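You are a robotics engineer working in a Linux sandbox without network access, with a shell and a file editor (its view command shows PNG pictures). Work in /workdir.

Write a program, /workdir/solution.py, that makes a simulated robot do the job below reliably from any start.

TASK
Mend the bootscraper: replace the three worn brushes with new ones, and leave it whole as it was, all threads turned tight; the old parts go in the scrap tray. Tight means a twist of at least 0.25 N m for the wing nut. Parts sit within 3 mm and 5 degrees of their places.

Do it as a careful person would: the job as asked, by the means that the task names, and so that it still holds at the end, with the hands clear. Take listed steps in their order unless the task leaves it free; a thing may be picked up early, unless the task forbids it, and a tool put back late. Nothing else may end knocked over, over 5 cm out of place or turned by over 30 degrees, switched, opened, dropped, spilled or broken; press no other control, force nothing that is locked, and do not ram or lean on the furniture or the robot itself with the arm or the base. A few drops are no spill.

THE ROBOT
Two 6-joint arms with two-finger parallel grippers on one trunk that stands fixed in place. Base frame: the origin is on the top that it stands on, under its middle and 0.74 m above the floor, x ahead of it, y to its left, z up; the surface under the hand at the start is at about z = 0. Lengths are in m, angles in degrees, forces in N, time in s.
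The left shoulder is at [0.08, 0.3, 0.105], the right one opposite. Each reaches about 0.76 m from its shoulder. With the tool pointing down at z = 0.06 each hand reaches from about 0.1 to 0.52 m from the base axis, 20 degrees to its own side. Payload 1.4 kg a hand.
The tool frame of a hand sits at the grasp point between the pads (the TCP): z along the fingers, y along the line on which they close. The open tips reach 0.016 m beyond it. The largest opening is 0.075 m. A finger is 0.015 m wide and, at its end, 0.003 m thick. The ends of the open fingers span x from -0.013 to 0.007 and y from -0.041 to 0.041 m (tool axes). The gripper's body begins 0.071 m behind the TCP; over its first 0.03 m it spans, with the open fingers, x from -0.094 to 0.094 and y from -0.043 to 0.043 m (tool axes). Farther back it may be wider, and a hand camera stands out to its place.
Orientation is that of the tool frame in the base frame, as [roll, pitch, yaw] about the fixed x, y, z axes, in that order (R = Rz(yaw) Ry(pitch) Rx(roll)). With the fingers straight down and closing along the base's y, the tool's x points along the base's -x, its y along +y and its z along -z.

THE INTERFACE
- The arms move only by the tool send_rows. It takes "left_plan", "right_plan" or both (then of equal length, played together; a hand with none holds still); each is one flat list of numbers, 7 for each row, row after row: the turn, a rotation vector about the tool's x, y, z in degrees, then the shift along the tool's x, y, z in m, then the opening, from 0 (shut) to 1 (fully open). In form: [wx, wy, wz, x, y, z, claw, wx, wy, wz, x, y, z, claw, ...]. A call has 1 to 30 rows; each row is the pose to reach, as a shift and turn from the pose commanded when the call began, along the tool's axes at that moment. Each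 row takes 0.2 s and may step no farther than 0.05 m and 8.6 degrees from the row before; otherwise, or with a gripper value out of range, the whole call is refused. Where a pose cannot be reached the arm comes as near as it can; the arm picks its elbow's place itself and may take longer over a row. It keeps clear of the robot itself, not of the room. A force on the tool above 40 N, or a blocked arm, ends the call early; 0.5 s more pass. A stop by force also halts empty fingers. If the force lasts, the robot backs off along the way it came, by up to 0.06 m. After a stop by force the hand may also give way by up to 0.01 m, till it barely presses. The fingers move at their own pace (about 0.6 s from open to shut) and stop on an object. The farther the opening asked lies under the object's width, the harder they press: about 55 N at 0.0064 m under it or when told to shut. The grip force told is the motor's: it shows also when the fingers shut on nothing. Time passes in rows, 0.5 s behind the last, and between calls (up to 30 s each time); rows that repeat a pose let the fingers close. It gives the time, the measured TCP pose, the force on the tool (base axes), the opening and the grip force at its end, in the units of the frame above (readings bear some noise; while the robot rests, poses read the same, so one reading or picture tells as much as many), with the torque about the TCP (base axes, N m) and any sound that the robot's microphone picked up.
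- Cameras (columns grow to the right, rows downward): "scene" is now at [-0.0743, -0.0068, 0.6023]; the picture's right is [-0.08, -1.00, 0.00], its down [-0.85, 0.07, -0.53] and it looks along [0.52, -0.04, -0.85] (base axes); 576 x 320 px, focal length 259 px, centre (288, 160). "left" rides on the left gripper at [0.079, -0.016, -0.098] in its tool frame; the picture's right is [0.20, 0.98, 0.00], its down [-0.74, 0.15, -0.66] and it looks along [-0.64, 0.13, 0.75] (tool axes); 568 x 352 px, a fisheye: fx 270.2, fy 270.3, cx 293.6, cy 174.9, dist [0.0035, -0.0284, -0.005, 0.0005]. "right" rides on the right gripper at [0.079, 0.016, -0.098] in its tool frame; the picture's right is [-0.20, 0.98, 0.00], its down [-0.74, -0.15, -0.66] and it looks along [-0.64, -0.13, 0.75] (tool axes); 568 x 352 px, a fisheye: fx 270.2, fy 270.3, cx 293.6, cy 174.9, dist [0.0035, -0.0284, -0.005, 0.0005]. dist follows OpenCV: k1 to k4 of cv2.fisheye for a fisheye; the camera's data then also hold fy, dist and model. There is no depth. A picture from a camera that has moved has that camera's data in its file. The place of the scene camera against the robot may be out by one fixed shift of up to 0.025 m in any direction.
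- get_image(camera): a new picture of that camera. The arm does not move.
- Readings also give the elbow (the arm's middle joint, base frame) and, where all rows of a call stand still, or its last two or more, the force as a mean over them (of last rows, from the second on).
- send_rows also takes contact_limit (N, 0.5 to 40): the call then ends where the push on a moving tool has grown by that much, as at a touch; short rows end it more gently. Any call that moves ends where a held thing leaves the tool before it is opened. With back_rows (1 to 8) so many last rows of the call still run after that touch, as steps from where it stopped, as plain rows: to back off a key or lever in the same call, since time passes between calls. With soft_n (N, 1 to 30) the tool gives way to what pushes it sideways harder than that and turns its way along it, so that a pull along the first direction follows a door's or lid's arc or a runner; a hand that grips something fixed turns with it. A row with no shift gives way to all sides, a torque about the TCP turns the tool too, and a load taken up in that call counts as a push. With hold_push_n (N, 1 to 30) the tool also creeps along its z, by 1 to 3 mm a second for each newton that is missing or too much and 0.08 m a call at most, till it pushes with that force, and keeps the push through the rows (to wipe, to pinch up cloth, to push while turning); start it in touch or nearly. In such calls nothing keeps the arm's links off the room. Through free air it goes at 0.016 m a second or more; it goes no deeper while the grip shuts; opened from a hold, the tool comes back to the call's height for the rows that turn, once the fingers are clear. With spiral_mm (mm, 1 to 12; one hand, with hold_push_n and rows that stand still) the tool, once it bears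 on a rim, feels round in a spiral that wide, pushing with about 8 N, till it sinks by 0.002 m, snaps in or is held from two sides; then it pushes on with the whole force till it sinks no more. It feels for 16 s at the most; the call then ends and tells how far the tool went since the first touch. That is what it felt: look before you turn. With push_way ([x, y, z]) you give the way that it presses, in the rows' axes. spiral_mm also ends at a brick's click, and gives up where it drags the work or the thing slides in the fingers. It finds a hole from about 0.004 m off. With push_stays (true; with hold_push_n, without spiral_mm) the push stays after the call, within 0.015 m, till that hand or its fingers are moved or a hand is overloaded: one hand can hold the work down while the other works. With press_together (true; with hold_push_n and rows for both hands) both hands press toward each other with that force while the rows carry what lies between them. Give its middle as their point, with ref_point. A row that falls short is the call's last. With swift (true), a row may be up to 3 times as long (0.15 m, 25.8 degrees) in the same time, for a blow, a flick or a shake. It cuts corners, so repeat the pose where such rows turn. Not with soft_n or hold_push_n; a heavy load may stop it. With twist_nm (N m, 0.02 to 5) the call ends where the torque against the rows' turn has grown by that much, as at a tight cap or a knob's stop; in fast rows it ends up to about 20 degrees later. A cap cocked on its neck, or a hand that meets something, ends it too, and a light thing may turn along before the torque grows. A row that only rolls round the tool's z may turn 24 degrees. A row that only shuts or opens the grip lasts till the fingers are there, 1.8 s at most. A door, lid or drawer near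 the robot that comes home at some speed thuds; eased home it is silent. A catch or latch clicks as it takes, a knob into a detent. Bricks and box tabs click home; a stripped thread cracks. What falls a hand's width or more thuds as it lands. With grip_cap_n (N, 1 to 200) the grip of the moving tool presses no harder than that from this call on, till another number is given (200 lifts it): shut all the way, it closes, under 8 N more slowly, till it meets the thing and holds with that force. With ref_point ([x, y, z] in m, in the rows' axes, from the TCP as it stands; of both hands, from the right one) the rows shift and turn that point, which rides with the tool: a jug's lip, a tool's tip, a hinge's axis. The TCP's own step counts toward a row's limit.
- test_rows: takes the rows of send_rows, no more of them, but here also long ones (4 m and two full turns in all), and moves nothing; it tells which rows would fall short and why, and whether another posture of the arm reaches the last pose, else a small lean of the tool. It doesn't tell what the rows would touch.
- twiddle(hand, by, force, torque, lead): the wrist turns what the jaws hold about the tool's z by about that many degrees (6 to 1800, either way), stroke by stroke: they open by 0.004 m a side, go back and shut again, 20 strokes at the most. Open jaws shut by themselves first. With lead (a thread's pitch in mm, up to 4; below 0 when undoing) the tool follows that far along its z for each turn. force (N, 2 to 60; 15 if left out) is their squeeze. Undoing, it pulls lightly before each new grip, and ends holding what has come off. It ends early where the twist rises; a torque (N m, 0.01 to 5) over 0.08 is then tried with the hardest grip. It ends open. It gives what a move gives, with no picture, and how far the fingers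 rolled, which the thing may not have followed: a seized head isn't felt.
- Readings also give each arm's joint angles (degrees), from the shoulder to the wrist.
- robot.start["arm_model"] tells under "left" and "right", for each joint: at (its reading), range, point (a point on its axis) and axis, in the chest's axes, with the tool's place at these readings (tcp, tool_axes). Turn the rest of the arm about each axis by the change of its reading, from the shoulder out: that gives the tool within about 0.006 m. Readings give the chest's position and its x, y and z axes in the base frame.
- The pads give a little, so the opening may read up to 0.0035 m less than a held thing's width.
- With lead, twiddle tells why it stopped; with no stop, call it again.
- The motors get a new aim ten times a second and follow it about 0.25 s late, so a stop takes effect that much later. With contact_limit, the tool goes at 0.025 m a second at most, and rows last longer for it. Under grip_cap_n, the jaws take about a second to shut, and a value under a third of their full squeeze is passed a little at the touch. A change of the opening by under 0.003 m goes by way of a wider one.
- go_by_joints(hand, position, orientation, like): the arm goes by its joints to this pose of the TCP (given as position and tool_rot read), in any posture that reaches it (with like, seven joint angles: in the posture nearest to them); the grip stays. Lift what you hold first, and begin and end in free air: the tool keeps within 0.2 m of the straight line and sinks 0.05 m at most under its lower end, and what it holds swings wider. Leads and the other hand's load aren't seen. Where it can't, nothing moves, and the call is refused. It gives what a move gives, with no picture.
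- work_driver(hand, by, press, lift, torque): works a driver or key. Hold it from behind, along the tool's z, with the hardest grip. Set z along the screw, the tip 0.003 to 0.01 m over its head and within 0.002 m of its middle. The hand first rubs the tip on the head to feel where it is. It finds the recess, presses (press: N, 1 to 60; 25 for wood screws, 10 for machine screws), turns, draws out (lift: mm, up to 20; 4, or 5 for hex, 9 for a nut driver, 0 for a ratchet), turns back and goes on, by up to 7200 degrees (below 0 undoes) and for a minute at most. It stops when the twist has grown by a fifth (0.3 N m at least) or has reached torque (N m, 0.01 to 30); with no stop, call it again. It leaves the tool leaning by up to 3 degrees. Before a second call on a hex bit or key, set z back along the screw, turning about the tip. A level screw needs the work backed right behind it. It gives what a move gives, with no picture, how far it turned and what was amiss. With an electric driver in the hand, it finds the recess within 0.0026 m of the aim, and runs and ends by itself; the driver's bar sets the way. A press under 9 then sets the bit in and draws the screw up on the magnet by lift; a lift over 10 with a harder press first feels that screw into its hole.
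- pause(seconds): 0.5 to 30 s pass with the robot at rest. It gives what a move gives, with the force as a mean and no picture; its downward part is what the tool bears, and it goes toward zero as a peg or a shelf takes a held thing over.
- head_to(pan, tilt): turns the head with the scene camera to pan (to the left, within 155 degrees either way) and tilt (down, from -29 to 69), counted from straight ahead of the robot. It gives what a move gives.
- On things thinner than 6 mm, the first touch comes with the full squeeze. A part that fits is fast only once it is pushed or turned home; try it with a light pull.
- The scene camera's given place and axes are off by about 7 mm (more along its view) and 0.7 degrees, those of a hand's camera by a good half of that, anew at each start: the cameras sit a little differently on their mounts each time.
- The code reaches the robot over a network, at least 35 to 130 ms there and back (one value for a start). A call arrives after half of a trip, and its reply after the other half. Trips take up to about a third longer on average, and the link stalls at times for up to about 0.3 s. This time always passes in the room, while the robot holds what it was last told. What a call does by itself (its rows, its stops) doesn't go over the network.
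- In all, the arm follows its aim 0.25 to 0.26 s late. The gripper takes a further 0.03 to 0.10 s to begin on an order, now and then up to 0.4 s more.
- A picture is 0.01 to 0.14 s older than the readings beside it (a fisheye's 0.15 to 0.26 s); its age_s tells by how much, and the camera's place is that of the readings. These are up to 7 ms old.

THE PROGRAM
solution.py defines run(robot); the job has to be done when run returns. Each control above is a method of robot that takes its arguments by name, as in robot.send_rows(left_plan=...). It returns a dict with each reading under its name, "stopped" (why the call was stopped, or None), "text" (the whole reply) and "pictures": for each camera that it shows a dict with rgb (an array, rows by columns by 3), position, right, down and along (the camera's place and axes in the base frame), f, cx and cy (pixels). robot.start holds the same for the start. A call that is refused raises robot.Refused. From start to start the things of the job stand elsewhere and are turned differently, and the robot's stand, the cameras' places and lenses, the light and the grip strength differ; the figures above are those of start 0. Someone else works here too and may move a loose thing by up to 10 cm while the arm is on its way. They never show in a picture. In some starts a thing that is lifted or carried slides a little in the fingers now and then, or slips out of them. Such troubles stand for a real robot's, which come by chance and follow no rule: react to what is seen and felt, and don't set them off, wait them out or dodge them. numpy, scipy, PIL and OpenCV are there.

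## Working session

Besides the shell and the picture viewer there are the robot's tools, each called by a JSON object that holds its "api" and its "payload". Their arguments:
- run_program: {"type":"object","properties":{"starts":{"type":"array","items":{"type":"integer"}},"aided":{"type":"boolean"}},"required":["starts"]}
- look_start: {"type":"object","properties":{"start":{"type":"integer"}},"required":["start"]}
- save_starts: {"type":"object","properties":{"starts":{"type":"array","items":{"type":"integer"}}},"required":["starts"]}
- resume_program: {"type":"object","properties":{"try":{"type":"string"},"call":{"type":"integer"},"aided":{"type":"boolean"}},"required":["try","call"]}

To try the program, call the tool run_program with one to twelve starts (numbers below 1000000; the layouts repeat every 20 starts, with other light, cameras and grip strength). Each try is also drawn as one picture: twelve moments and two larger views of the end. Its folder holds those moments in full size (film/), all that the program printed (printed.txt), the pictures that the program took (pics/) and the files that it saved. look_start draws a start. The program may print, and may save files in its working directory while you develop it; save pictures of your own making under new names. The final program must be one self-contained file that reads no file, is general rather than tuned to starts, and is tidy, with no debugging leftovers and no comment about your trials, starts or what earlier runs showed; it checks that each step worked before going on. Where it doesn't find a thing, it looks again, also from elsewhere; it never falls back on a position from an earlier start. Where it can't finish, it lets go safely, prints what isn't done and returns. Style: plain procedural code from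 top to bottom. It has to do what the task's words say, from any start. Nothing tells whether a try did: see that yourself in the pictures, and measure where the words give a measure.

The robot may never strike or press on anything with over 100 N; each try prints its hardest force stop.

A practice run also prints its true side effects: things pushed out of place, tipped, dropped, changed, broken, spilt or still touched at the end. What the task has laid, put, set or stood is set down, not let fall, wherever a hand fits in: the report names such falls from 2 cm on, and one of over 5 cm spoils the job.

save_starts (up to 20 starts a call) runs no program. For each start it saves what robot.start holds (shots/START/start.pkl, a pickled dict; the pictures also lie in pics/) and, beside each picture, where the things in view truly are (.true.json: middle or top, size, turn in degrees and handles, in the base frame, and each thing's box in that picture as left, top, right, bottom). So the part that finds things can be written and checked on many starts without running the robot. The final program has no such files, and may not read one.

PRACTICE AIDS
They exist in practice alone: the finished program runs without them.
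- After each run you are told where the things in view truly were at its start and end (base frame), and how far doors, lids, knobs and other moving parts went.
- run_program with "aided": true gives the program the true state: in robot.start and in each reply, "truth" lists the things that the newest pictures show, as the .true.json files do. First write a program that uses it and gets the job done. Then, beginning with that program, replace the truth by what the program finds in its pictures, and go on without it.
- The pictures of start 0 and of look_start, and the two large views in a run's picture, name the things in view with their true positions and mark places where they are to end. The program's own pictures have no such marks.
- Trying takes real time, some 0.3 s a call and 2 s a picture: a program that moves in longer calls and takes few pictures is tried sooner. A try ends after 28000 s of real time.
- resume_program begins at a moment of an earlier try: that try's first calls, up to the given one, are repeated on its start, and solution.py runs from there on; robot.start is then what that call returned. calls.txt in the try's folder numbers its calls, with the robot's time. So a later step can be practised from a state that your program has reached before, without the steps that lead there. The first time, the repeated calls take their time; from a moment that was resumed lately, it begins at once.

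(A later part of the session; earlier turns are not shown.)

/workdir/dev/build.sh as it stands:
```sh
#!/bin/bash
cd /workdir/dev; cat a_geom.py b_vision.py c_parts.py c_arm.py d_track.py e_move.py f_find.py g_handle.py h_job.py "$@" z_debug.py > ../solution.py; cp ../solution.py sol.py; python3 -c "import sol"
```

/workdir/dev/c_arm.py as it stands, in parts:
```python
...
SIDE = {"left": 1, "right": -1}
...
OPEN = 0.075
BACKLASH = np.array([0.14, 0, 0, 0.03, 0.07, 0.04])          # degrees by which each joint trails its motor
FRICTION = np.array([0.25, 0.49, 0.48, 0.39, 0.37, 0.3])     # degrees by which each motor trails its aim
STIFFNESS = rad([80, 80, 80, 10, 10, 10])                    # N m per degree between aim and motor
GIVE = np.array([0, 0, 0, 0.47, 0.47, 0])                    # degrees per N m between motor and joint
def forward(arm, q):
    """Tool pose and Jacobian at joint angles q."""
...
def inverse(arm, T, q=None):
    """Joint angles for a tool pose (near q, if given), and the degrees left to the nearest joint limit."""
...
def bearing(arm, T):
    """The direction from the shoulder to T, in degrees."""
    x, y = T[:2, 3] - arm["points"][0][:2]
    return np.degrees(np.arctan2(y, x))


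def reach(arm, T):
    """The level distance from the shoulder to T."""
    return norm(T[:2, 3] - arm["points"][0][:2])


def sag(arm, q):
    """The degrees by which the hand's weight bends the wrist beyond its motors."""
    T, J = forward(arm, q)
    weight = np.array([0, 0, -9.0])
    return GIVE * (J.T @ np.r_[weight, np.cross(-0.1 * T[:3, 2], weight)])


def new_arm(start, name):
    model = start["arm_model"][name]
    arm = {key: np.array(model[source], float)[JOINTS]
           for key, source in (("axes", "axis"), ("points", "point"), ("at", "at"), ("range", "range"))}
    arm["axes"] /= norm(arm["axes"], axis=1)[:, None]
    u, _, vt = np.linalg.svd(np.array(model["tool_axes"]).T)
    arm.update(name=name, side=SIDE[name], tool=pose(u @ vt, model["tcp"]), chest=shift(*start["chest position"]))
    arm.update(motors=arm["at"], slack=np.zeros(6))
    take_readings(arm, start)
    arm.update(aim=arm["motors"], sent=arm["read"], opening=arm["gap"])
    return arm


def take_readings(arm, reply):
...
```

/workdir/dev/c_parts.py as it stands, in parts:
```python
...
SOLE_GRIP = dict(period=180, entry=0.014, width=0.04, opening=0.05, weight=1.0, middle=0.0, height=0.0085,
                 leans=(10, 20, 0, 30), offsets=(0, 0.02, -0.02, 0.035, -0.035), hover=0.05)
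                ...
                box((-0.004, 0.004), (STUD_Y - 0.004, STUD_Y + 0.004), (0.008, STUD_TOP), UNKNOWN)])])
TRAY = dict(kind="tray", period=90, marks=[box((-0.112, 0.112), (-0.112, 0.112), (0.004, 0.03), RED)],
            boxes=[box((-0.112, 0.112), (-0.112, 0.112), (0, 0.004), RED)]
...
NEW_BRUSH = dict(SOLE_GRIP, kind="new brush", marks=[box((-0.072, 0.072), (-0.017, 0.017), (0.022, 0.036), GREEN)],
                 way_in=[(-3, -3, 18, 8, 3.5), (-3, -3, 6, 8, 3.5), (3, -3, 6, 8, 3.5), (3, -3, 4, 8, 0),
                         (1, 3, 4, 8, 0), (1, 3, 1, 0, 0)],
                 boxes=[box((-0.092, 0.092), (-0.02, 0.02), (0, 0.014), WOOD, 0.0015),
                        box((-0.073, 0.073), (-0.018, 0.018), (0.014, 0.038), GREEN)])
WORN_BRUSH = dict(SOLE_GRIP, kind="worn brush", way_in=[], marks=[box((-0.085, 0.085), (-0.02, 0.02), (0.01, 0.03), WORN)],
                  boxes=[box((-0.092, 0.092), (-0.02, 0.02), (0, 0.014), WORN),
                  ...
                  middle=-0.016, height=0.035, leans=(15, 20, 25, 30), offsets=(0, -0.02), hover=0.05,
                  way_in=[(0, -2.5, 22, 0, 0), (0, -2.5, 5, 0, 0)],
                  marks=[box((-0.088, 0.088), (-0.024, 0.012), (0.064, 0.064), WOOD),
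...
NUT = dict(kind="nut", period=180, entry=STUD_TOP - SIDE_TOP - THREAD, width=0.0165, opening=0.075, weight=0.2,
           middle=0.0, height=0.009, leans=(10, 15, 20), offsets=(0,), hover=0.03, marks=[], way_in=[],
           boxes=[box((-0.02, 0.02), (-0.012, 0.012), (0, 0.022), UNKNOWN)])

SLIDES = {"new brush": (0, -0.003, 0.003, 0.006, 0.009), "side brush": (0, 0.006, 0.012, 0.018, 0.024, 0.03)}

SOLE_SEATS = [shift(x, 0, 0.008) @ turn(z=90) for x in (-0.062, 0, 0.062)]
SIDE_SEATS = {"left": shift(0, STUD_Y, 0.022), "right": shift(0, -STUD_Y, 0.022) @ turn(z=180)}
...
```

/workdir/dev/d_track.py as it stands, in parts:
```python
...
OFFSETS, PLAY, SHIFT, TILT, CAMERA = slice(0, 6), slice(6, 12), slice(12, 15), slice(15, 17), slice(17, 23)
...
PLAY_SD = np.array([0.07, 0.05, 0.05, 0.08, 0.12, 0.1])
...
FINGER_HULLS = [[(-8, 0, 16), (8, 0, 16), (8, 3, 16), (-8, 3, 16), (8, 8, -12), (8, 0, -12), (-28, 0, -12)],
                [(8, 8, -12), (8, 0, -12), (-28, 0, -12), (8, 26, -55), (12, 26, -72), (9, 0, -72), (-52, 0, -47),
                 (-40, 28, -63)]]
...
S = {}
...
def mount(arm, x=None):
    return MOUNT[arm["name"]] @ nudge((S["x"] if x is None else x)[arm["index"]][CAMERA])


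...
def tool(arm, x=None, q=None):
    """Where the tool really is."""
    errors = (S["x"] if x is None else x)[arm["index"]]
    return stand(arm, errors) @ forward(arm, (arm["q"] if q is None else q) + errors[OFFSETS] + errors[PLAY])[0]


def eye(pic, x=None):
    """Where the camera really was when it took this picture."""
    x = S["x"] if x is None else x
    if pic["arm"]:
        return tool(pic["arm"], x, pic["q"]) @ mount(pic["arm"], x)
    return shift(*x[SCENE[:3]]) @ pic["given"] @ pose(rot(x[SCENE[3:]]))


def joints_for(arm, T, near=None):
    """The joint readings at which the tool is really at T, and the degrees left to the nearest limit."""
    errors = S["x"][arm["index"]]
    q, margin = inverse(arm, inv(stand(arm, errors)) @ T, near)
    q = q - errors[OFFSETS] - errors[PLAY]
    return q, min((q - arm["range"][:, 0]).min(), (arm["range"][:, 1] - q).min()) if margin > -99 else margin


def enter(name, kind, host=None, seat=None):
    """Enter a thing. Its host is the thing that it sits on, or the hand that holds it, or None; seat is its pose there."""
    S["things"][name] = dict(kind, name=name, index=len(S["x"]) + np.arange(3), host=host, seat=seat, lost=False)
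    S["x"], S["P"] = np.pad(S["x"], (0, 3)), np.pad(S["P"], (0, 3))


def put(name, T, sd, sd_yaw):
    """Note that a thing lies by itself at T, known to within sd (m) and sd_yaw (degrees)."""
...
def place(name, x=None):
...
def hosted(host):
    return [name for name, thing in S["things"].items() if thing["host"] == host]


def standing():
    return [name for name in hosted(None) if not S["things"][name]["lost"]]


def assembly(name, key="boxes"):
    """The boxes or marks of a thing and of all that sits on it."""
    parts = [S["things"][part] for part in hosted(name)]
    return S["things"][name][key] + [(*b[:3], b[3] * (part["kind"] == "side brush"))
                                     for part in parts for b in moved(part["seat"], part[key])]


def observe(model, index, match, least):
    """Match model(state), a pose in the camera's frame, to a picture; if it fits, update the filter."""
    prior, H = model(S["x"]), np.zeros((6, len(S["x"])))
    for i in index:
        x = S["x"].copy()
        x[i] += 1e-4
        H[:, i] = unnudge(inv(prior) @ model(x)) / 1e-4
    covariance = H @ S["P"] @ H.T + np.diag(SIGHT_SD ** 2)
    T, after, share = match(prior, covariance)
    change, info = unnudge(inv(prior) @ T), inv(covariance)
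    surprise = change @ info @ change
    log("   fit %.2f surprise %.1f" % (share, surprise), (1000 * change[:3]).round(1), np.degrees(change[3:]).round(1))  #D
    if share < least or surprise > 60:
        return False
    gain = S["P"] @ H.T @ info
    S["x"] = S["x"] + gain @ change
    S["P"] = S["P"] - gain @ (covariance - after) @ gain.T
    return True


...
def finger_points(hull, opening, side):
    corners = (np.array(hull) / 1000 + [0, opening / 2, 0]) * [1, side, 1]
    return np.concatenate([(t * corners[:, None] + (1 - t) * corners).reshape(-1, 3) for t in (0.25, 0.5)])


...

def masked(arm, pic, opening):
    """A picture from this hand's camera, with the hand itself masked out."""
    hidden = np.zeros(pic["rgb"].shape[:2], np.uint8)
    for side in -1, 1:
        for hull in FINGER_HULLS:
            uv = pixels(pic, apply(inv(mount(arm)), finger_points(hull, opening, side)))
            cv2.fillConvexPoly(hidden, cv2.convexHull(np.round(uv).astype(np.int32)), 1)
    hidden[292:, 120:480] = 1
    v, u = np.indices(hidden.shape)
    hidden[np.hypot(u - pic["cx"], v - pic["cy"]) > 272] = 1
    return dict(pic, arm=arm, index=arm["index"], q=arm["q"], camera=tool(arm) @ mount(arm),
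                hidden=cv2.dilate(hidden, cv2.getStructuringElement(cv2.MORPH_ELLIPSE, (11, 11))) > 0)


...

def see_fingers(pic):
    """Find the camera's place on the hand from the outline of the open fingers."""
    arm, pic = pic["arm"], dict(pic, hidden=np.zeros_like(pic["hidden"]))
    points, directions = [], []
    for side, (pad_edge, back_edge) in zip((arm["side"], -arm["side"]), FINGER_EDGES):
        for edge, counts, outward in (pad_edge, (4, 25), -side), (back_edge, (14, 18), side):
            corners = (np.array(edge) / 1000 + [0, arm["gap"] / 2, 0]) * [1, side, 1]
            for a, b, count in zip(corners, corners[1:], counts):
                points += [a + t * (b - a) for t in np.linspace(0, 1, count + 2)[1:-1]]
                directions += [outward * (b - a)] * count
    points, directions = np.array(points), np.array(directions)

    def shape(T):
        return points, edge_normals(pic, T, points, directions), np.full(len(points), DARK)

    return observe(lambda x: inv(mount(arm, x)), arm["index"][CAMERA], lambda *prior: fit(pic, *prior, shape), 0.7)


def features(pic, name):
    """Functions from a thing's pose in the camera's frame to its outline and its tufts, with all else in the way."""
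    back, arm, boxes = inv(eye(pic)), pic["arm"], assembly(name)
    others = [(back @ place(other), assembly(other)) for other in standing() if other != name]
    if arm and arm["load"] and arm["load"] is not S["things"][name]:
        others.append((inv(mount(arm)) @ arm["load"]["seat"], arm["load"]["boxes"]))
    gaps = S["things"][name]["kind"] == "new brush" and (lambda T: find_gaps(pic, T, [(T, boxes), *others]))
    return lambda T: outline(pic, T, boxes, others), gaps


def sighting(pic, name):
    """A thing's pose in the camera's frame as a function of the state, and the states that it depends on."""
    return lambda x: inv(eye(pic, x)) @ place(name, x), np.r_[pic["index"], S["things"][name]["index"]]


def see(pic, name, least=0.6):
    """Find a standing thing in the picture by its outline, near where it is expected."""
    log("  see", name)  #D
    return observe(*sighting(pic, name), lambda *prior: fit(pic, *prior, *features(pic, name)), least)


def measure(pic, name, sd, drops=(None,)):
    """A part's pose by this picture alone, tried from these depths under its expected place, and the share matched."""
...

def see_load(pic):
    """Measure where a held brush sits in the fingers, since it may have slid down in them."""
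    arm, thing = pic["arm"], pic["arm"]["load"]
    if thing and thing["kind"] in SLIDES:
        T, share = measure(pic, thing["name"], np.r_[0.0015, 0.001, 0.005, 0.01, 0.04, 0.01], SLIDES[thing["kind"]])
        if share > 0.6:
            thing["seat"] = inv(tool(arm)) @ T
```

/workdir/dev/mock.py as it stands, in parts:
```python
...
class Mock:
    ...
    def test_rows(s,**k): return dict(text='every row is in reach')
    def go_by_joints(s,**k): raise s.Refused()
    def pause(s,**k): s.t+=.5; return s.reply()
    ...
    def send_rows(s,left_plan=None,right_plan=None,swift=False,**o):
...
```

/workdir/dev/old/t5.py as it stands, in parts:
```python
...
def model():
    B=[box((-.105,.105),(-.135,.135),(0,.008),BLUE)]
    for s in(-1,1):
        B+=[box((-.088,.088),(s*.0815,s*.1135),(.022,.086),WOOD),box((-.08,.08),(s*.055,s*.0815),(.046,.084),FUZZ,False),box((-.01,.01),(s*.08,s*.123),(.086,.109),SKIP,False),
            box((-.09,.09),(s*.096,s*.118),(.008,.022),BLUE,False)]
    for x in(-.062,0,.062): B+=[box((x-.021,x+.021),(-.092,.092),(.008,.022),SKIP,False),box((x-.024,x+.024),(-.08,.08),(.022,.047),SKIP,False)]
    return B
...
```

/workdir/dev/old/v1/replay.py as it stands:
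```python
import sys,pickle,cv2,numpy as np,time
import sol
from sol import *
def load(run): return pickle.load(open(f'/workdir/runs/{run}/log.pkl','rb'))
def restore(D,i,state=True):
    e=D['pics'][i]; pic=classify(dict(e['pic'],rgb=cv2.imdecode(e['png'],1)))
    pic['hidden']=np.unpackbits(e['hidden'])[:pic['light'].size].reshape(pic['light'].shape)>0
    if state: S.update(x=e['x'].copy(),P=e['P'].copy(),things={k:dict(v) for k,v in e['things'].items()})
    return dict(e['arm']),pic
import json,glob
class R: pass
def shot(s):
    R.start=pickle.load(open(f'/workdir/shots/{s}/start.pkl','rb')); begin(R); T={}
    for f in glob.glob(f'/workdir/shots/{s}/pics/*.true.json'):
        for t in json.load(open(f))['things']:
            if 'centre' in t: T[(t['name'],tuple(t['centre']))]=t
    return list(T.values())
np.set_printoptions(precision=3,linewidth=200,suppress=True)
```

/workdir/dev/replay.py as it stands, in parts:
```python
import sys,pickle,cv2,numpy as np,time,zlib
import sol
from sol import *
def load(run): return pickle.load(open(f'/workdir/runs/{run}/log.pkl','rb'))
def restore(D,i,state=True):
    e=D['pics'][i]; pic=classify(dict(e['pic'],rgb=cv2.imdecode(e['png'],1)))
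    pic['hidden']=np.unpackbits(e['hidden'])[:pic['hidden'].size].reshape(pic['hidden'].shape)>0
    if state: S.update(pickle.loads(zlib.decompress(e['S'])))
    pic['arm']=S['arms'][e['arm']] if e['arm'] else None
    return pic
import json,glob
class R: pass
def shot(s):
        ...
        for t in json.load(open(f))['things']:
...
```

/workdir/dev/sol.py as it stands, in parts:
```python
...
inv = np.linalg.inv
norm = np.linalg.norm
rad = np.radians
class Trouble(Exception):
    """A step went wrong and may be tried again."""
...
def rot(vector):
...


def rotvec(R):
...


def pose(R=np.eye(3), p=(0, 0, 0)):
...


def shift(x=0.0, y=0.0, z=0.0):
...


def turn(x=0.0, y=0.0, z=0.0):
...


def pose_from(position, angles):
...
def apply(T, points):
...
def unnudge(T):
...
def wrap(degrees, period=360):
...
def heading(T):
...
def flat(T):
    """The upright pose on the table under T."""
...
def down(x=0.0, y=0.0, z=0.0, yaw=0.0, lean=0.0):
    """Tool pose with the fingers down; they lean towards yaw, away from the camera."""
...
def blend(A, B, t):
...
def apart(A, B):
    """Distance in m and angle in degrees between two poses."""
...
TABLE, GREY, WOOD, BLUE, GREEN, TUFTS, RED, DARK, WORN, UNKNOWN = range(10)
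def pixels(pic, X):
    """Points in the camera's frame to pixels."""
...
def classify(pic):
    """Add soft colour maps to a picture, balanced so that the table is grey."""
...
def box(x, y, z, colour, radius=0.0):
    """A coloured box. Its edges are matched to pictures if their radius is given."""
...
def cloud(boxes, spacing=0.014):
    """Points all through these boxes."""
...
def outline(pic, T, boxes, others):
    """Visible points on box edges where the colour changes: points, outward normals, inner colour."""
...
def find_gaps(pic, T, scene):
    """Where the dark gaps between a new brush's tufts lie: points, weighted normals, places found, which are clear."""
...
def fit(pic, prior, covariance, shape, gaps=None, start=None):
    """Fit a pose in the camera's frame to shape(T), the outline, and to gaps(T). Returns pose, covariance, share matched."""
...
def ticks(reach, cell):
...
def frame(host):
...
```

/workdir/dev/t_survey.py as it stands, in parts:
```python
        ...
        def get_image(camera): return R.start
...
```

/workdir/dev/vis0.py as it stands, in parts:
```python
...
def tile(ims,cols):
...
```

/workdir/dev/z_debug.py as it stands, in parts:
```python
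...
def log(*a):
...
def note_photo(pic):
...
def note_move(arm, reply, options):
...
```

```bash
cd /workdir/dev; awk '/^STEP 15 /,/^STEP 16 /' ../runs/011_start29/log.txt | grep -E "PHOTO|TRUE" | cut -c1-150; cat t_nutcrop.py
```

```text
PHOTO 63 left
      TRUE left wing nut [270. 337.  11.] 93.0 0 est-true [ 1.4 -2.4  0. ] 1.0 base [0.385, -0.007] -90.0 est-true [-0.4 -1.7]
      TRUE left wing nut [270. 337.  11.] 93.0 0 est-true [-0.1 -2.5 -0. ] 0.9 base [0.385, -0.007] -90.0 est-true [-0.4 -1.7]
      TRUE left wing nut [268. 338.  26.] 93.0 0 est-true [ 0.9 -3.3 -0.1] 0.9 base [0.385, -0.007] -90.0 est-true [-0.4 -1.7]
PHOTO 64 left
PHOTO 65 left
      TRUE left wing nut [388.  94. 125.] -13.0 1 est-true [-2.2 -0.3  0.4] 0.6 base [0.385, -0.007] -90.0 est-true [-0.1 -1.5]
      TRUE left wing nut [387.  93. 112.] -13.0 1 est-true [-2.   0.2  0.8] 0.6 base [0.385, -0.007] -90.0 est-true [-0.1 -1.5]
      TRUE left wing nut [385.  95. 105.] -14.0 0 est-true [-2.7 -1.  -0.8] 1.5 base [0.385, -0.007] -90.0 est-true [-0.1 -1.5]
      TRUE left wing nut [385.  95. 105.] -14.0 0 est-true [-0. -2.  0.] 1.4 base [0.385, -0.007] -90.0 est-true [-0.1 -1.5]
      TRUE left wing nut [385.  95. 105.] -14.0 0 est-true [-0. -2.  0.] 1.4 base [0.385, -0.007] -90.0 est-true [-0.1 -1.5]
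from replay import *
D=load('006_start2'); ims=[]
N=shift(.199,-.148,0)
for i in range(20,len(D['pics'])):
    arm,pic=restore(D,i); C=tool(arm)@mount(arm)
    P=N if i>=22 else tool(arm)@shift(z=.02)
    uv=pixels(pic,apply(inv(C),[P[:3,3]+[0,0,.011]]))[0]; print(i,uv,tool(arm)[:3,3],heading(tool(arm)@turn(y=180)),arm['gap'])
    im=cv2.getRectSubPix(pic['rgb'],(96,96),tuple(uv.astype(float)))[::-1,::-1,::-1]
    im=cv2.resize(im,None,fx=5,fy=5,interpolation=cv2.INTER_CUBIC); im=np.clip(im*1.3,0,255).astype(np.uint8); cv2.putText(im,str(i),(4,16),0,.6,(0,255,255),2); ims.append(im)
while len(ims)%3: ims.append(ims[0]*0)
cv2.imwrite('/workdir/pics/m.png',np.vstack([np.hstack(ims[i:i+3]) for i in range(0,len(ims),3)]))
for s in range(20):
    st=pickle.load(open(f'/workdir/shots/{s}/start.pkl','rb')); print(s,st['left_position'],st['right_position'],st['head pan, tilt'])
print([k for k in st])
```

```bash
cd /workdir/dev; python3 view.py 011_start29 2 4 63 64 raw crop=190,80,390,240
```

```text
(no output)
```

View /workdir/pics/m.png

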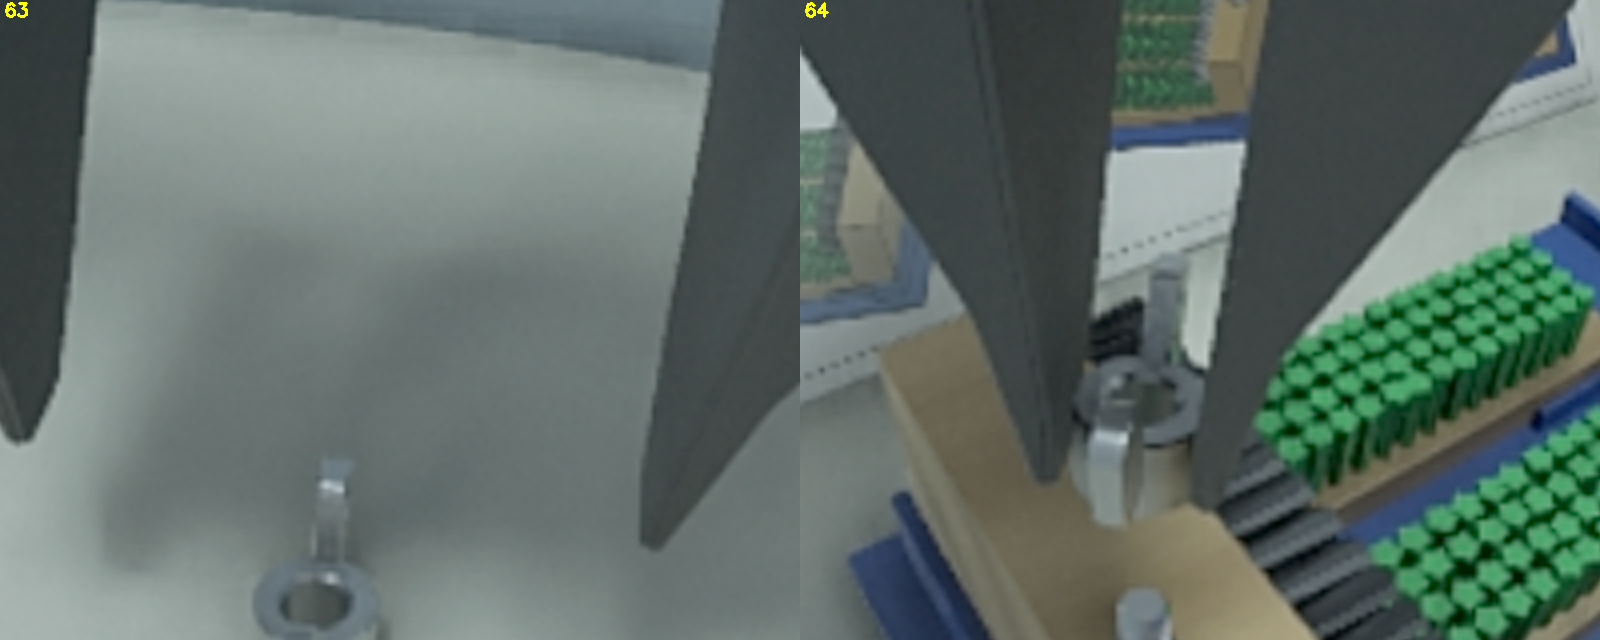

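```bash
cd /workdir/dev; mkdir -p old/v4; cp [a-h]_*.py z_debug.py old/v4/; python3 - <<'E'
import re
def sub(f,a,b,n=1):
    s=open(f).read(); assert s.count(a)>=1,(f,a); open(f,'w').write(s.replace(a,b) if n==0 else s.replace(a,b,n))
# ---- arm
sub('c_arm.py','''FRICTION = np.array([0.25, 0.49, 0.48, 0.39, 0.37, 0.3])     # degrees by which each motor trails its aim
''','''FRICTION = np.array([0.24, 0.55, 0.58, 0.43, 0.38, 0.37])    # degrees by which each motor trails its aim
DRAG = np.array([0, 1.6, 0.7, 0.7, 0, 0])                    # further degrees for each m of reach over 0.2
''')
sub('c_arm.py','''    arm.update(aim=arm["motors"], sent=arm["read"], opening=arm["gap"])''','''    arm.update(aim=arm["motors"], sent=arm["read"], opening=arm["gap"], jolted=False)''')
# ---- tracking
sub('d_track.py','''def standing():
    return [name for name in hosted(None) if not S["things"][name]["lost"]]
''','''def resting():
    """The things whose places are known and that no hand holds."""
    return [name for name, thing in S["things"].items() if thing["host"] not in SIDE and not thing["lost"]]
''')
sub('d_track.py','''    """Match model(state), a pose in the camera's frame, to a picture; if it fits, update the filter."""''',
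'''    """Match model(state), a pose in the camera's frame, to a picture. Returns the share matched.

    The filter is updated if that is at least least."""''')
sub('d_track.py','''    if share < least or surprise > 60:
        return False
    gain = S["P"] @ H.T @ info
    S["x"] = S["x"] + gain @ change
    S["P"] = S["P"] - gain @ (covariance - after) @ gain.T
    return True
''','''    if surprise > 60:
        return 0.0
    if share >= least:
        gain = S["P"] @ H.T @ info
        S["x"] = S["x"] + gain @ change
        S["P"] = S["P"] - gain @ (covariance - after) @ gain.T
    return share
''')
s=open('d_track.py').read()
a=s.index('def masked('); b=s.index('def see_fingers(')
s=s[:a]+'''def masked(arm, pic, opening, load):
    """A picture from this hand's camera, with the hand itself and this load masked out."""
    hidden = np.zeros(pic["rgb"].shape[:2], np.uint8)
    solids = [finger_points(hull, opening, side) for hull in FINGER_HULLS for side in (-1, 1)]
    for points in solids + [apply(load["seat"], cloud([b])) for b in (load["boxes"] if load else [])]:
        uv = pixels(pic, apply(inv(mount(arm)), points))
        cv2.fillConvexPoly(hidden, cv2.convexHull(np.round(uv).astype(np.int32)), 1)
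    hidden[292:, 120:480] = 1
    v, u = np.indices(hidden.shape)
    hidden[np.hypot(u - pic["cx"], v - pic["cy"]) > 272] = 1
    return dict(pic, arm=arm, index=arm["index"], q=arm["q"], camera=tool(arm) @ mount(arm),
                hidden=cv2.dilate(hidden, cv2.getStructuringElement(cv2.MORPH_ELLIPSE, (11, 11))) > 0)


def photo(arm):
    """A picture from this hand's camera, once the arm is at rest. It also tells how the load sits in the fingers."""
    update(S["robot"].pause(seconds=0.5))
    check_load(arm)
    pic = classify(dict(S["robot"].get_image(camera=arm["name"])["pictures"][arm["name"]]))
    pic = masked(arm, pic, arm["gap"], None)
    note_photo(pic)  #D
    if arm["load"] and arm["load"]["slides"]:
        see_load(pic)
    return masked(arm, pic, arm["gap"], arm["load"])


'''+s[b:]
a=s.index('def features('); b=s.index('def sighting(')
s=s[:a]+'''def surroundings(pic, name):
    """All that is at rest but this thing and what sits on it, in the camera's frame."""
    back = inv(eye(pic))
    return [(back @ place(other), S["things"][other]["boxes"]) for other in resting()
            if name not in (other, S["things"][other]["host"])]


def features(pic, name):
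    """Functions from a thing's pose in the camera's frame to its outline and its tufts, with all else in the way."""
    boxes, others = assembly(name), surroundings(pic, name)
    gaps = S["things"][name]["kind"] == "new brush" and (lambda T: find_gaps(pic, T, [(T, boxes), *others]))
    return lambda T: outline(pic, T, boxes, others), gaps


'''+s[b:]
a=s.index('def see_load(')
s=s[:a]+'''def see_load(pic):
    """Measure where a held brush sits in the fingers, since it may have slid down in them."""
    arm, thing = pic["arm"], pic["arm"]["load"]
    T, share = measure(pic, thing["name"], np.r_[0.0015, 0.001, 0.005, 0.01, 0.04, 0.01], thing["slides"])
    if share > (0.6 if thing["kind"] == "new brush" else 0.4):
        thing["seat"] = inv(tool(arm)) @ T
'''
s=s.replace('''lambda *prior: fit(pic, *prior, shape), 0.7)''','''lambda *prior: fit(pic, *prior, shape), 0.7) >= 0.7''')
s=s.replace('''def see(pic, name, least=0.6):
    """Find a standing thing in the picture by its outline, near where it is expected."""''','''def see(pic, name, least):
    """Find a standing thing in the picture by its outline, near where it is expected. Returns the share matched."""''')
s=s.replace('''host=host, seat=seat, lost=False)''','''host=host, seat=seat, lost=False,
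                             misses=0)''')
open('d_track.py','w').write(s)
# ---- parts
sub('c_parts.py','''SLIDES = {"new brush": (0, -0.003, 0.003, 0.006, 0.009), "side brush": (0, 0.006, 0.012, 0.018, 0.024, 0.03)}

''','')
sub('c_parts.py','''                 way_in=[(-3, -3, 18, 8, 3.5), (-3, -3, 6, 8, 3.5), (3, -3, 6, 8, 3.5), (3, -3, 4, 8, 0),
                         (1, 3, 4, 8, 0), (1, 3, 1, 0, 0)],''','''                 way_in=[(-5, -4.5, 18, 8, 3.5), (-5, -4.5, 6, 8, 3.5), (3, -4.5, 6, 8, 3.5), (3, -4.5, 4, 8, 0),
                         (1, 3, 4, 8, 0), (1, 3, 1, 0, 0)], slides=(0, -0.003, 0.003, 0.006, 0.009),''')
sub('c_parts.py','''WORN_BRUSH = dict(SOLE_GRIP, kind="worn brush", way_in=[], marks''','''WORN_BRUSH = dict(SOLE_GRIP, kind="worn brush", way_in=[], slides=(),
                  marks''')
sub('c_parts.py','''way_in=[(0, -2.5, 22, 0, 0), (0, -2.5, 5, 0, 0)],''','''way_in=[(0, -2.5, 22, 0, 0), (0, -2.5, 5, 0, 0)], slides=(0, 0.015, 0.03),''')
sub('c_parts.py','''marks=[], way_in=[],''','''marks=[], way_in=[], slides=(),''')
sub('c_parts.py','''TRAY = dict(kind="tray", period=90, marks''','''TRAY = dict(kind="tray", period=90, least=0.2, marks''')
E
cat > e_move.py <<'E'


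# ---------------------------------------------------------------- moving

def update(reply):
    """Take in a reply. The play of a joint that has moved is unknown again."""
    for arm in S["arms"].values():
        before = arm["q"]
        take_readings(arm, reply)
        kept = np.exp(-np.abs(arm["q"] - before) / 2)
        i = arm["index"][PLAY]
        S["x"][i] *= kept
        S["P"][i, :] *= kept[:, None]
        S["P"][:, i] *= kept
        S["P"][i, i] += (1 - kept ** 2) * PLAY_SD ** 2
    return reply


def holds(arm, width):
    return -0.005 < arm["gap"] - width < 0.003 and arm["squeeze"] > 5


def lose(arm):
    """Note that the load lies somewhere near the hand."""
    thing, arm["load"] = arm["load"], None
    put(thing["name"], flat(place(thing["name"])), 0.003, 3)
    thing["lost"] = True


def check_load(arm):
    """Raise Trouble if the load has left the fingers, or hangs in them otherwise than it was taken."""
    thing = arm["load"]
    if thing and not holds(arm, arm["held gap"]):
        update(S["robot"].pause(seconds=1))
        if arm["gap"] < 0.002 or arm["squeeze"] < 5:
            lose(arm)
            raise Trouble("the %s slipped out of the fingers" % thing["name"])
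        if not holds(arm, arm["held gap"]):
            arm["held gap"] = arm["gap"]
            thing.update(lost=True, seat=thing["seat"] @ shift(z=-0.005))
            raise Trouble("the %s has shifted in the fingers" % thing["name"])


def plan_for(arm, aims):
    """Joint aims as rows, with rotation vectors that run on past half a turn."""
    plan, turned = [], np.zeros(3)
    for aim in aims:
        row = unnudge(inv(arm["sent"]) @ forward(arm, aim)[0])
        turned = min(row[3:], row[3:] * (1 - 2 * np.pi / max(norm(row[3:]), 0.1)), key=lambda v: norm(v - turned))
        plan += [*np.degrees(turned), *row[:3], np.clip(arm["opening"] / OPEN, 0, 1)]
    return {arm["name"] + "_plan": [float(v) for v in plan]}


def settle(arm):
    """Make the pose where the arm is its commanded pose."""
    position, orientation, angles = arm["told"]
    try:
        update(S["robot"].go_by_joints(hand=arm["name"], position=position, orientation=orientation, like=angles))
    except S["robot"].Refused:
        log("REFUSED")  #D
        return
    arm["aim"] = inverse(arm, pose_from(position, orientation), arm["motors"])[0]
    arm.update(sent=forward(arm, arm["aim"])[0], jolted=False)


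def send(arm, aims, opening=None, **options):
    """Send joint aims as rows. Returns why the arm was stopped, or None."""
    arm.update(opening=arm["opening"] if opening is None else opening, home=False)
    rows, last, scale = [], arm["aim"], 3 if options.get("swift") else 1
    for aim in aims:
        distance, degrees = apart(forward(arm, last)[0], forward(arm, aim)[0])
        rows += list(np.linspace(last, aim, int(max(distance / 0.047, degrees / 8.3) / scale) + 2)[1:])
        last = aim
    for first in range(0, len(rows), 30):
        reply = update(S["robot"].send_rows(**plan_for(arm, rows[first:first + 30]), **options))
        arm["aim"] = rows[first:first + 30][-1]
        arm["sent"] = forward(arm, arm["aim"])[0]
        note_move(arm, reply, options)  #D
        stopped = reply["stopped"] or next((key for key in reply if "out of reach" in key), None)
        if stopped:
            arm.update(aim=arm["motors"], sent=arm["read"], jolted=True)
        if stopped and not reply["stopped"]:
            settle(arm)
        check_load(arm)
        if stopped:
            return stopped
    return None


def strain(arm, q, press=0.0):
    """How far the motors must be aimed past q to bear the hand and its load, and to press down with this force."""
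    T, J = forward(arm, q)
    lift = np.array([0, 0, arm["load"]["weight"] if arm["load"] else 0])
    lever = T[:3, :3] @ arm["load"]["seat"][:3, 3] if arm["load"] else np.zeros(3)
    return J.T @ np.r_[lift - [0, 0, press], np.cross(lever, lift)] / STIFFNESS - sag(arm, q)


def follow_joints(arm, path, opening=None, press=0.0, **options):
    """Follow joint readings, one a row, aiming ahead of friction and load."""
    q, aims = arm["q"], []
    lead = arm["aim"] - q - strain(arm, q)
    for goal in path:
        lag = FRICTION + BACKLASH + DRAG * (reach(arm, forward(arm, goal)[0]) - 0.2)
        lead = np.clip(lead + 8 * (goal - q), -lag, lag)
        aims.append(np.clip(goal + lead + strain(arm, goal, press), *(arm["range"] + [0.2, -0.2]).T))
        q = goal
    return send(arm, aims, opening, **options)


def leaned(arm, T, margin=2.0, near=None):
    """The joint readings for T, with the tool leaned away from the shoulder as far as it takes to be reached."""
    out, angle = rad(bearing(arm, T)), 0.0
    while angle < 55:
        tilt = rot(rad(angle) * np.array([np.sin(out), -np.cos(out), 0]))
        q, left = joints_for(arm, pose(tilt @ T[:3, :3], T[:3, 3]), near)
        if left >= margin:
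            return q
        angle += np.clip((margin - left) / 1.5, 0.1, 5)
    raise Trouble("the %s hand cannot reach %s" % (arm["name"], T[:3, 3].round(2)))


def joint_path(arm, poses, margin):
    path = [arm["q"]]
    for T in poses:
        path.append(leaned(arm, T, margin, path[-1]))
    return path[1:]


def follow(arm, poses, opening=None, **options):
    """Follow true tool poses, one a row."""
    return follow_joints(arm, joint_path(arm, poses, 0.8), opening, **options)


def line(A, B, step):
    """Poses in a straight line from just after A to B."""
    distance, degrees = apart(A, B)
    return [blend(A, B, t) for t in np.linspace(0, 1, int(max(distance, degrees / 240) / step) + 2)[1:]]


def go(arm, *goals, step=0.02, **options):
    """Go straight from pose to pose."""
    stopped = follow(arm, [T for A, B in zip((tool(arm), *goals), goals) for T in line(A, B, step)], **options)
    log("    off", (1000 * (tool(arm) - goals[-1])[:3, 3]).round(1), np.degrees(rotvec(tool(arm)[:3, :3] @ goals[-1][:3, :3].T)).round(1))  #D
    return stopped


def grip(arm, opening):
    return send(arm, [arm["aim"]], opening)


def allowed(arm, poses):
    """Whether the robot's own check lets the arm pass through these poses."""
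    make_way(arm)
    stops = [arm["aim"], *(leaned(arm, T) for T in poses)]
    path = [q for a, b in zip(stops, stops[1:]) for q in np.linspace(a, b, 7)[1:]]
    text = S["robot"].test_rows(**plan_for(arm, path))["text"]
    log("  TEST", (1000 * poses[-1][:3, 3]).round(), text[:300])  #D
    return "every row is in reach" in text


# ---------------------------------------------------------------- keeping clear

BODY = cloud([box((-0.094, 0.094), (-0.043, 0.043), (-0.11, -0.071), DARK)], 0.018)
ROBOT = [box((-0.1, 0.05), (-0.05, 0.05), (0, 0.7), DARK), box((-1, -0.04), (-1, 1), (0, 0.005), DARK)] + [
    part for y in (-0.3, 0.3) for part in (box((0.02, 0.1), (y - 0.105, y + 0.105), (0, 0.02), DARK),
                                           box((0, 0.115), (y - 0.055, y + 0.055), (0, 0.16), DARK))]
LEAFLET = [box((0.14 + 0.7 * z, 0.5), (-0.3, 0.3), (0, z + 0.01), UNKNOWN) for z in np.arange(0, 0.28, 0.02)]
MAP_CELL, MAP_SIZE = 0.004, 500


def hand_points(opening):
    """Points all over the hand but for the very ends of the fingers."""
    fingers = np.concatenate([finger_points(hull, opening, side) for hull in FINGER_HULLS for side in (-1, 1)])
    return np.r_[BODY, np.unique(fingers[fingers[:, 2] < 0.01].round(4), axis=0)]


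def bulk(arm, opening):
    """Points all over the hand and what it holds."""
    held = [apply(arm["load"]["seat"], cloud(arm["load"]["boxes"]))] if arm["load"] else []
    return np.concatenate([hand_points(opening), *held])


def obstacles():
    """The robot's own stand, what lies beyond the table's ends, and the things at rest: poses with boxes."""
    beyond = [box((-1, 1), (end, 3 * end), (0, 1), DARK) for end in S["ends"].values()]
    return [(np.eye(4), ROBOT + beyond)] + [(place(name), S["things"][name]["boxes"]) for name in resting()]


def clearance(poses, points, reserved=()):
    """For each pose, how near these points come to an obstacle."""
    points = np.array([apply(T, points) for T in poses], np.float32)
    room = np.full(len(poses), 0.1)
    for T, boxes in [*reserved, *obstacles()]:
        x, y, z = np.moveaxis(apply(inv(T), points), -1, 0)
        for low, high, _, _ in boxes:
            gaps = [np.abs(v - (a + b) / 2) - (b - a) / 2 for v, a, b in zip((x, y, z), low, high)]
            room = np.minimum(room, np.maximum(np.maximum(gaps[0], gaps[1]), gaps[2]).min(1))
    return room


def cells(points):
    return np.clip(points[..., :2] / MAP_CELL + MAP_SIZE / 2 + 0.5, 0, MAP_SIZE - 1).astype(np.int32)


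def other_arm(arm):
    return S["arms"]["left" if arm["name"] == "right" else "right"]


def skyline(arm):
    """A map of the heights at which this hand and its load pass safely over the table."""
    scene = obstacles() + [(tool(other_arm(arm)), [box((-0.1, 0.1), (-0.06, 0.06), (-0.2, 0), DARK)])]
    scene += [(place(name), LEAFLET) for name in resting() if name == "base"]
    heights = np.zeros((MAP_SIZE, MAP_SIZE), np.float32)
    for corners in sorted((apply(T, cloud([b], 9)) for T, boxes in scene for b in boxes), key=lambda c: c[:, 2].max()):
        cv2.fillConvexPoly(heights, cv2.convexHull(cells(corners)), corners[:, 2].max())
    return cv2.dilate(heights, cv2.getStructuringElement(cv2.MORPH_ELLIPSE, (7, 7))) + 0.022


def least_heights(sky, poses, points):
    """For each pose, the lowest height of the tool at which these points are above the skyline."""
    poses = np.array(poses)
    points = points @ poses[:, :3, :3].transpose(0, 2, 1) + poses[:, None, :3, 3] * [1, 1, 0]
    x, y = np.moveaxis(cells(points), -1, 0)
    return (sky[y, x] - points[..., 2]).max(1)


def yaw_of(arm, T):
    """The tool's yaw, counted the way round that the wrist takes."""
    return bearing(arm, T) + wrap(heading(T @ turn(y=180)) - bearing(arm, T))


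def route(arm, A, B, via, share, sky, points):
    """Poses from above A to above B, as low as is safe, with this share of the turn done at via. Returns cost, poses."""
    yaws, knots = [yaw_of(arm, A), yaw_of(arm, B)], np.array([[*A[:2, 3], 0], [*via, share], [*B[:2, 3], 1]])
    first, last = (turn(z=-yaw)[:3, :3] @ T[:3, :3] for yaw, T in zip(yaws, (A, B)))
    tilt, steps = rotvec(first.T @ last), [knots[:1]]
    for a, b in zip(knots, knots[1:]):
        degrees = (b - a)[2] * np.hypot(yaws[1] - yaws[0], np.degrees(norm(tilt)))
        steps.append(np.linspace(a, b, 2 * int(max(norm((b - a)[:2]) / 0.034, degrees / 7.5) + 0.99) + 1)[1:])
    x, y, t = np.concatenate(steps).T
    yaw, poses = np.interp(t, [0, 1], yaws), np.tile(np.eye(4), (len(t), 1, 1))
    poses[:, :3, :3] = (Rotation.from_rotvec(np.outer(rad(yaw), [0, 0, 1])).as_matrix() @ first
                        @ Rotation.from_rotvec(np.outer(t, tilt)).as_matrix())
    poses[:, 0, 3], poses[:, 1, 3] = x, y
    need = np.pad(least_heights(sky, poses, points), 1)
    need, poses, yaw = np.max([need[:-2], need[1:-1], need[2:]], 0)[::2], poses[::2], yaw[::2]
    z = np.clip(need, 0 if arm["load"] else np.clip(min(A[2, 3], B[2, 3]), 0.1, 0.15), 0.22)
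    z[0], z[-1] = max(z[0], A[2, 3]), max(z[-1], B[2, 3])
    poses[:, 2, 3] = z = (z - 0.025 * np.abs(np.subtract.outer(range(len(z)), range(len(z))))).max(1)
    out = poses[:, :2, 3] - arm["points"][0][:2]
    far, wrist = norm(out, axis=1), np.abs(yaw - np.degrees(np.arctan2(out[:, 1], out[:, 0])))
    stretch = far + 1.25 * np.maximum(z, 0.06) - 0.34 * (out * poses[:, :2, 2]).sum(1) / far - 0.52
    faults = sum(np.maximum(v, 0).sum() for v in (need - z, 0.17 - far, (wrist - 102) / 500, stretch / 4))
    climb = z[0] - A[2, 3] + z[-1] - B[2, 3]
    return (z + (0.01 if arm["load"] else 0.2)).sum() + 4 * climb + 30 * faults, list(poses)


def travel(arm, T, opening=None):
    """Go to T through free air, by the cheapest of many routes."""
    if arm["jolted"]:
        settle(arm)
    A, sky, points = tool(arm), skyline(arm), bulk(arm, max(opening or 0, arm["gap"]))
    routes, best = [(0, [A])], (np.inf, None)
    if norm((T - A)[:2, 3]) > 0.025 or apart(A, T)[1] > 15:
        vias = [(A + T)[:2, 3] / 2 + (x, y) for x in ticks(0.19, 0.06) for y in ticks(0.19, 0.06)] + [A[:2, 3], T[:2, 3]]
        routes = sorted((route(arm, A, T, via, share, sky, points) for via in vias for share in (0, 0.5, 1)),
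                        key=lambda choice: choice[0])
    for cost, poses in routes[:25]:
        if cost < best[0]:
            rise = line(A, poses[0], 0.03) * (poses[0][2, 3] > A[2, 3] + 0.003)
            try:
                path = joint_path(arm, rise + poses[1:-1] + poses[-1:] * (len(poses) > 1) + line(poses[-1], T, 0.03), 2)
            except Trouble:
                continue
            true = np.array([tool(arm, q=q) for q in path])
            lack = np.maximum(least_heights(sky, true, points) - true[:, 2, 3], 0)[len(rise):len(rise) + len(poses) - 2]
            if cost + 30 * lack.sum() < best[0]:
                best = cost + 30 * lack.sum(), path
                info = "top %.0f lack %.0f rows %d" % (1000 * true[:, 2, 3].max(), 1000 * max(lack, default=0), len(path))  #D
    if best[1] is None:
        raise Trouble("the %s arm finds no way to %s" % (arm["name"], T[:3, 3].round(2)))
    log(" travel cost %.2f" % best[0], info)  #D
    if follow_joints(arm, best[1], opening) or apart(tool(arm), T)[0] > 0.015:
        raise Trouble("the %s arm was held up on its way" % arm["name"])


def go_home(arm):
    if not arm["home"]:
        T = shift(0.2, arm["side"] * np.clip(abs(S["ends"][arm["name"]]) - 0.15, 0.3, 0.44), 0.15)
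        travel(arm, T @ down(yaw=bearing(arm, T)))
        arm["home"] = True


def make_way(arm):
    go_home(other_arm(arm))
E
```

```text
(no output)
```

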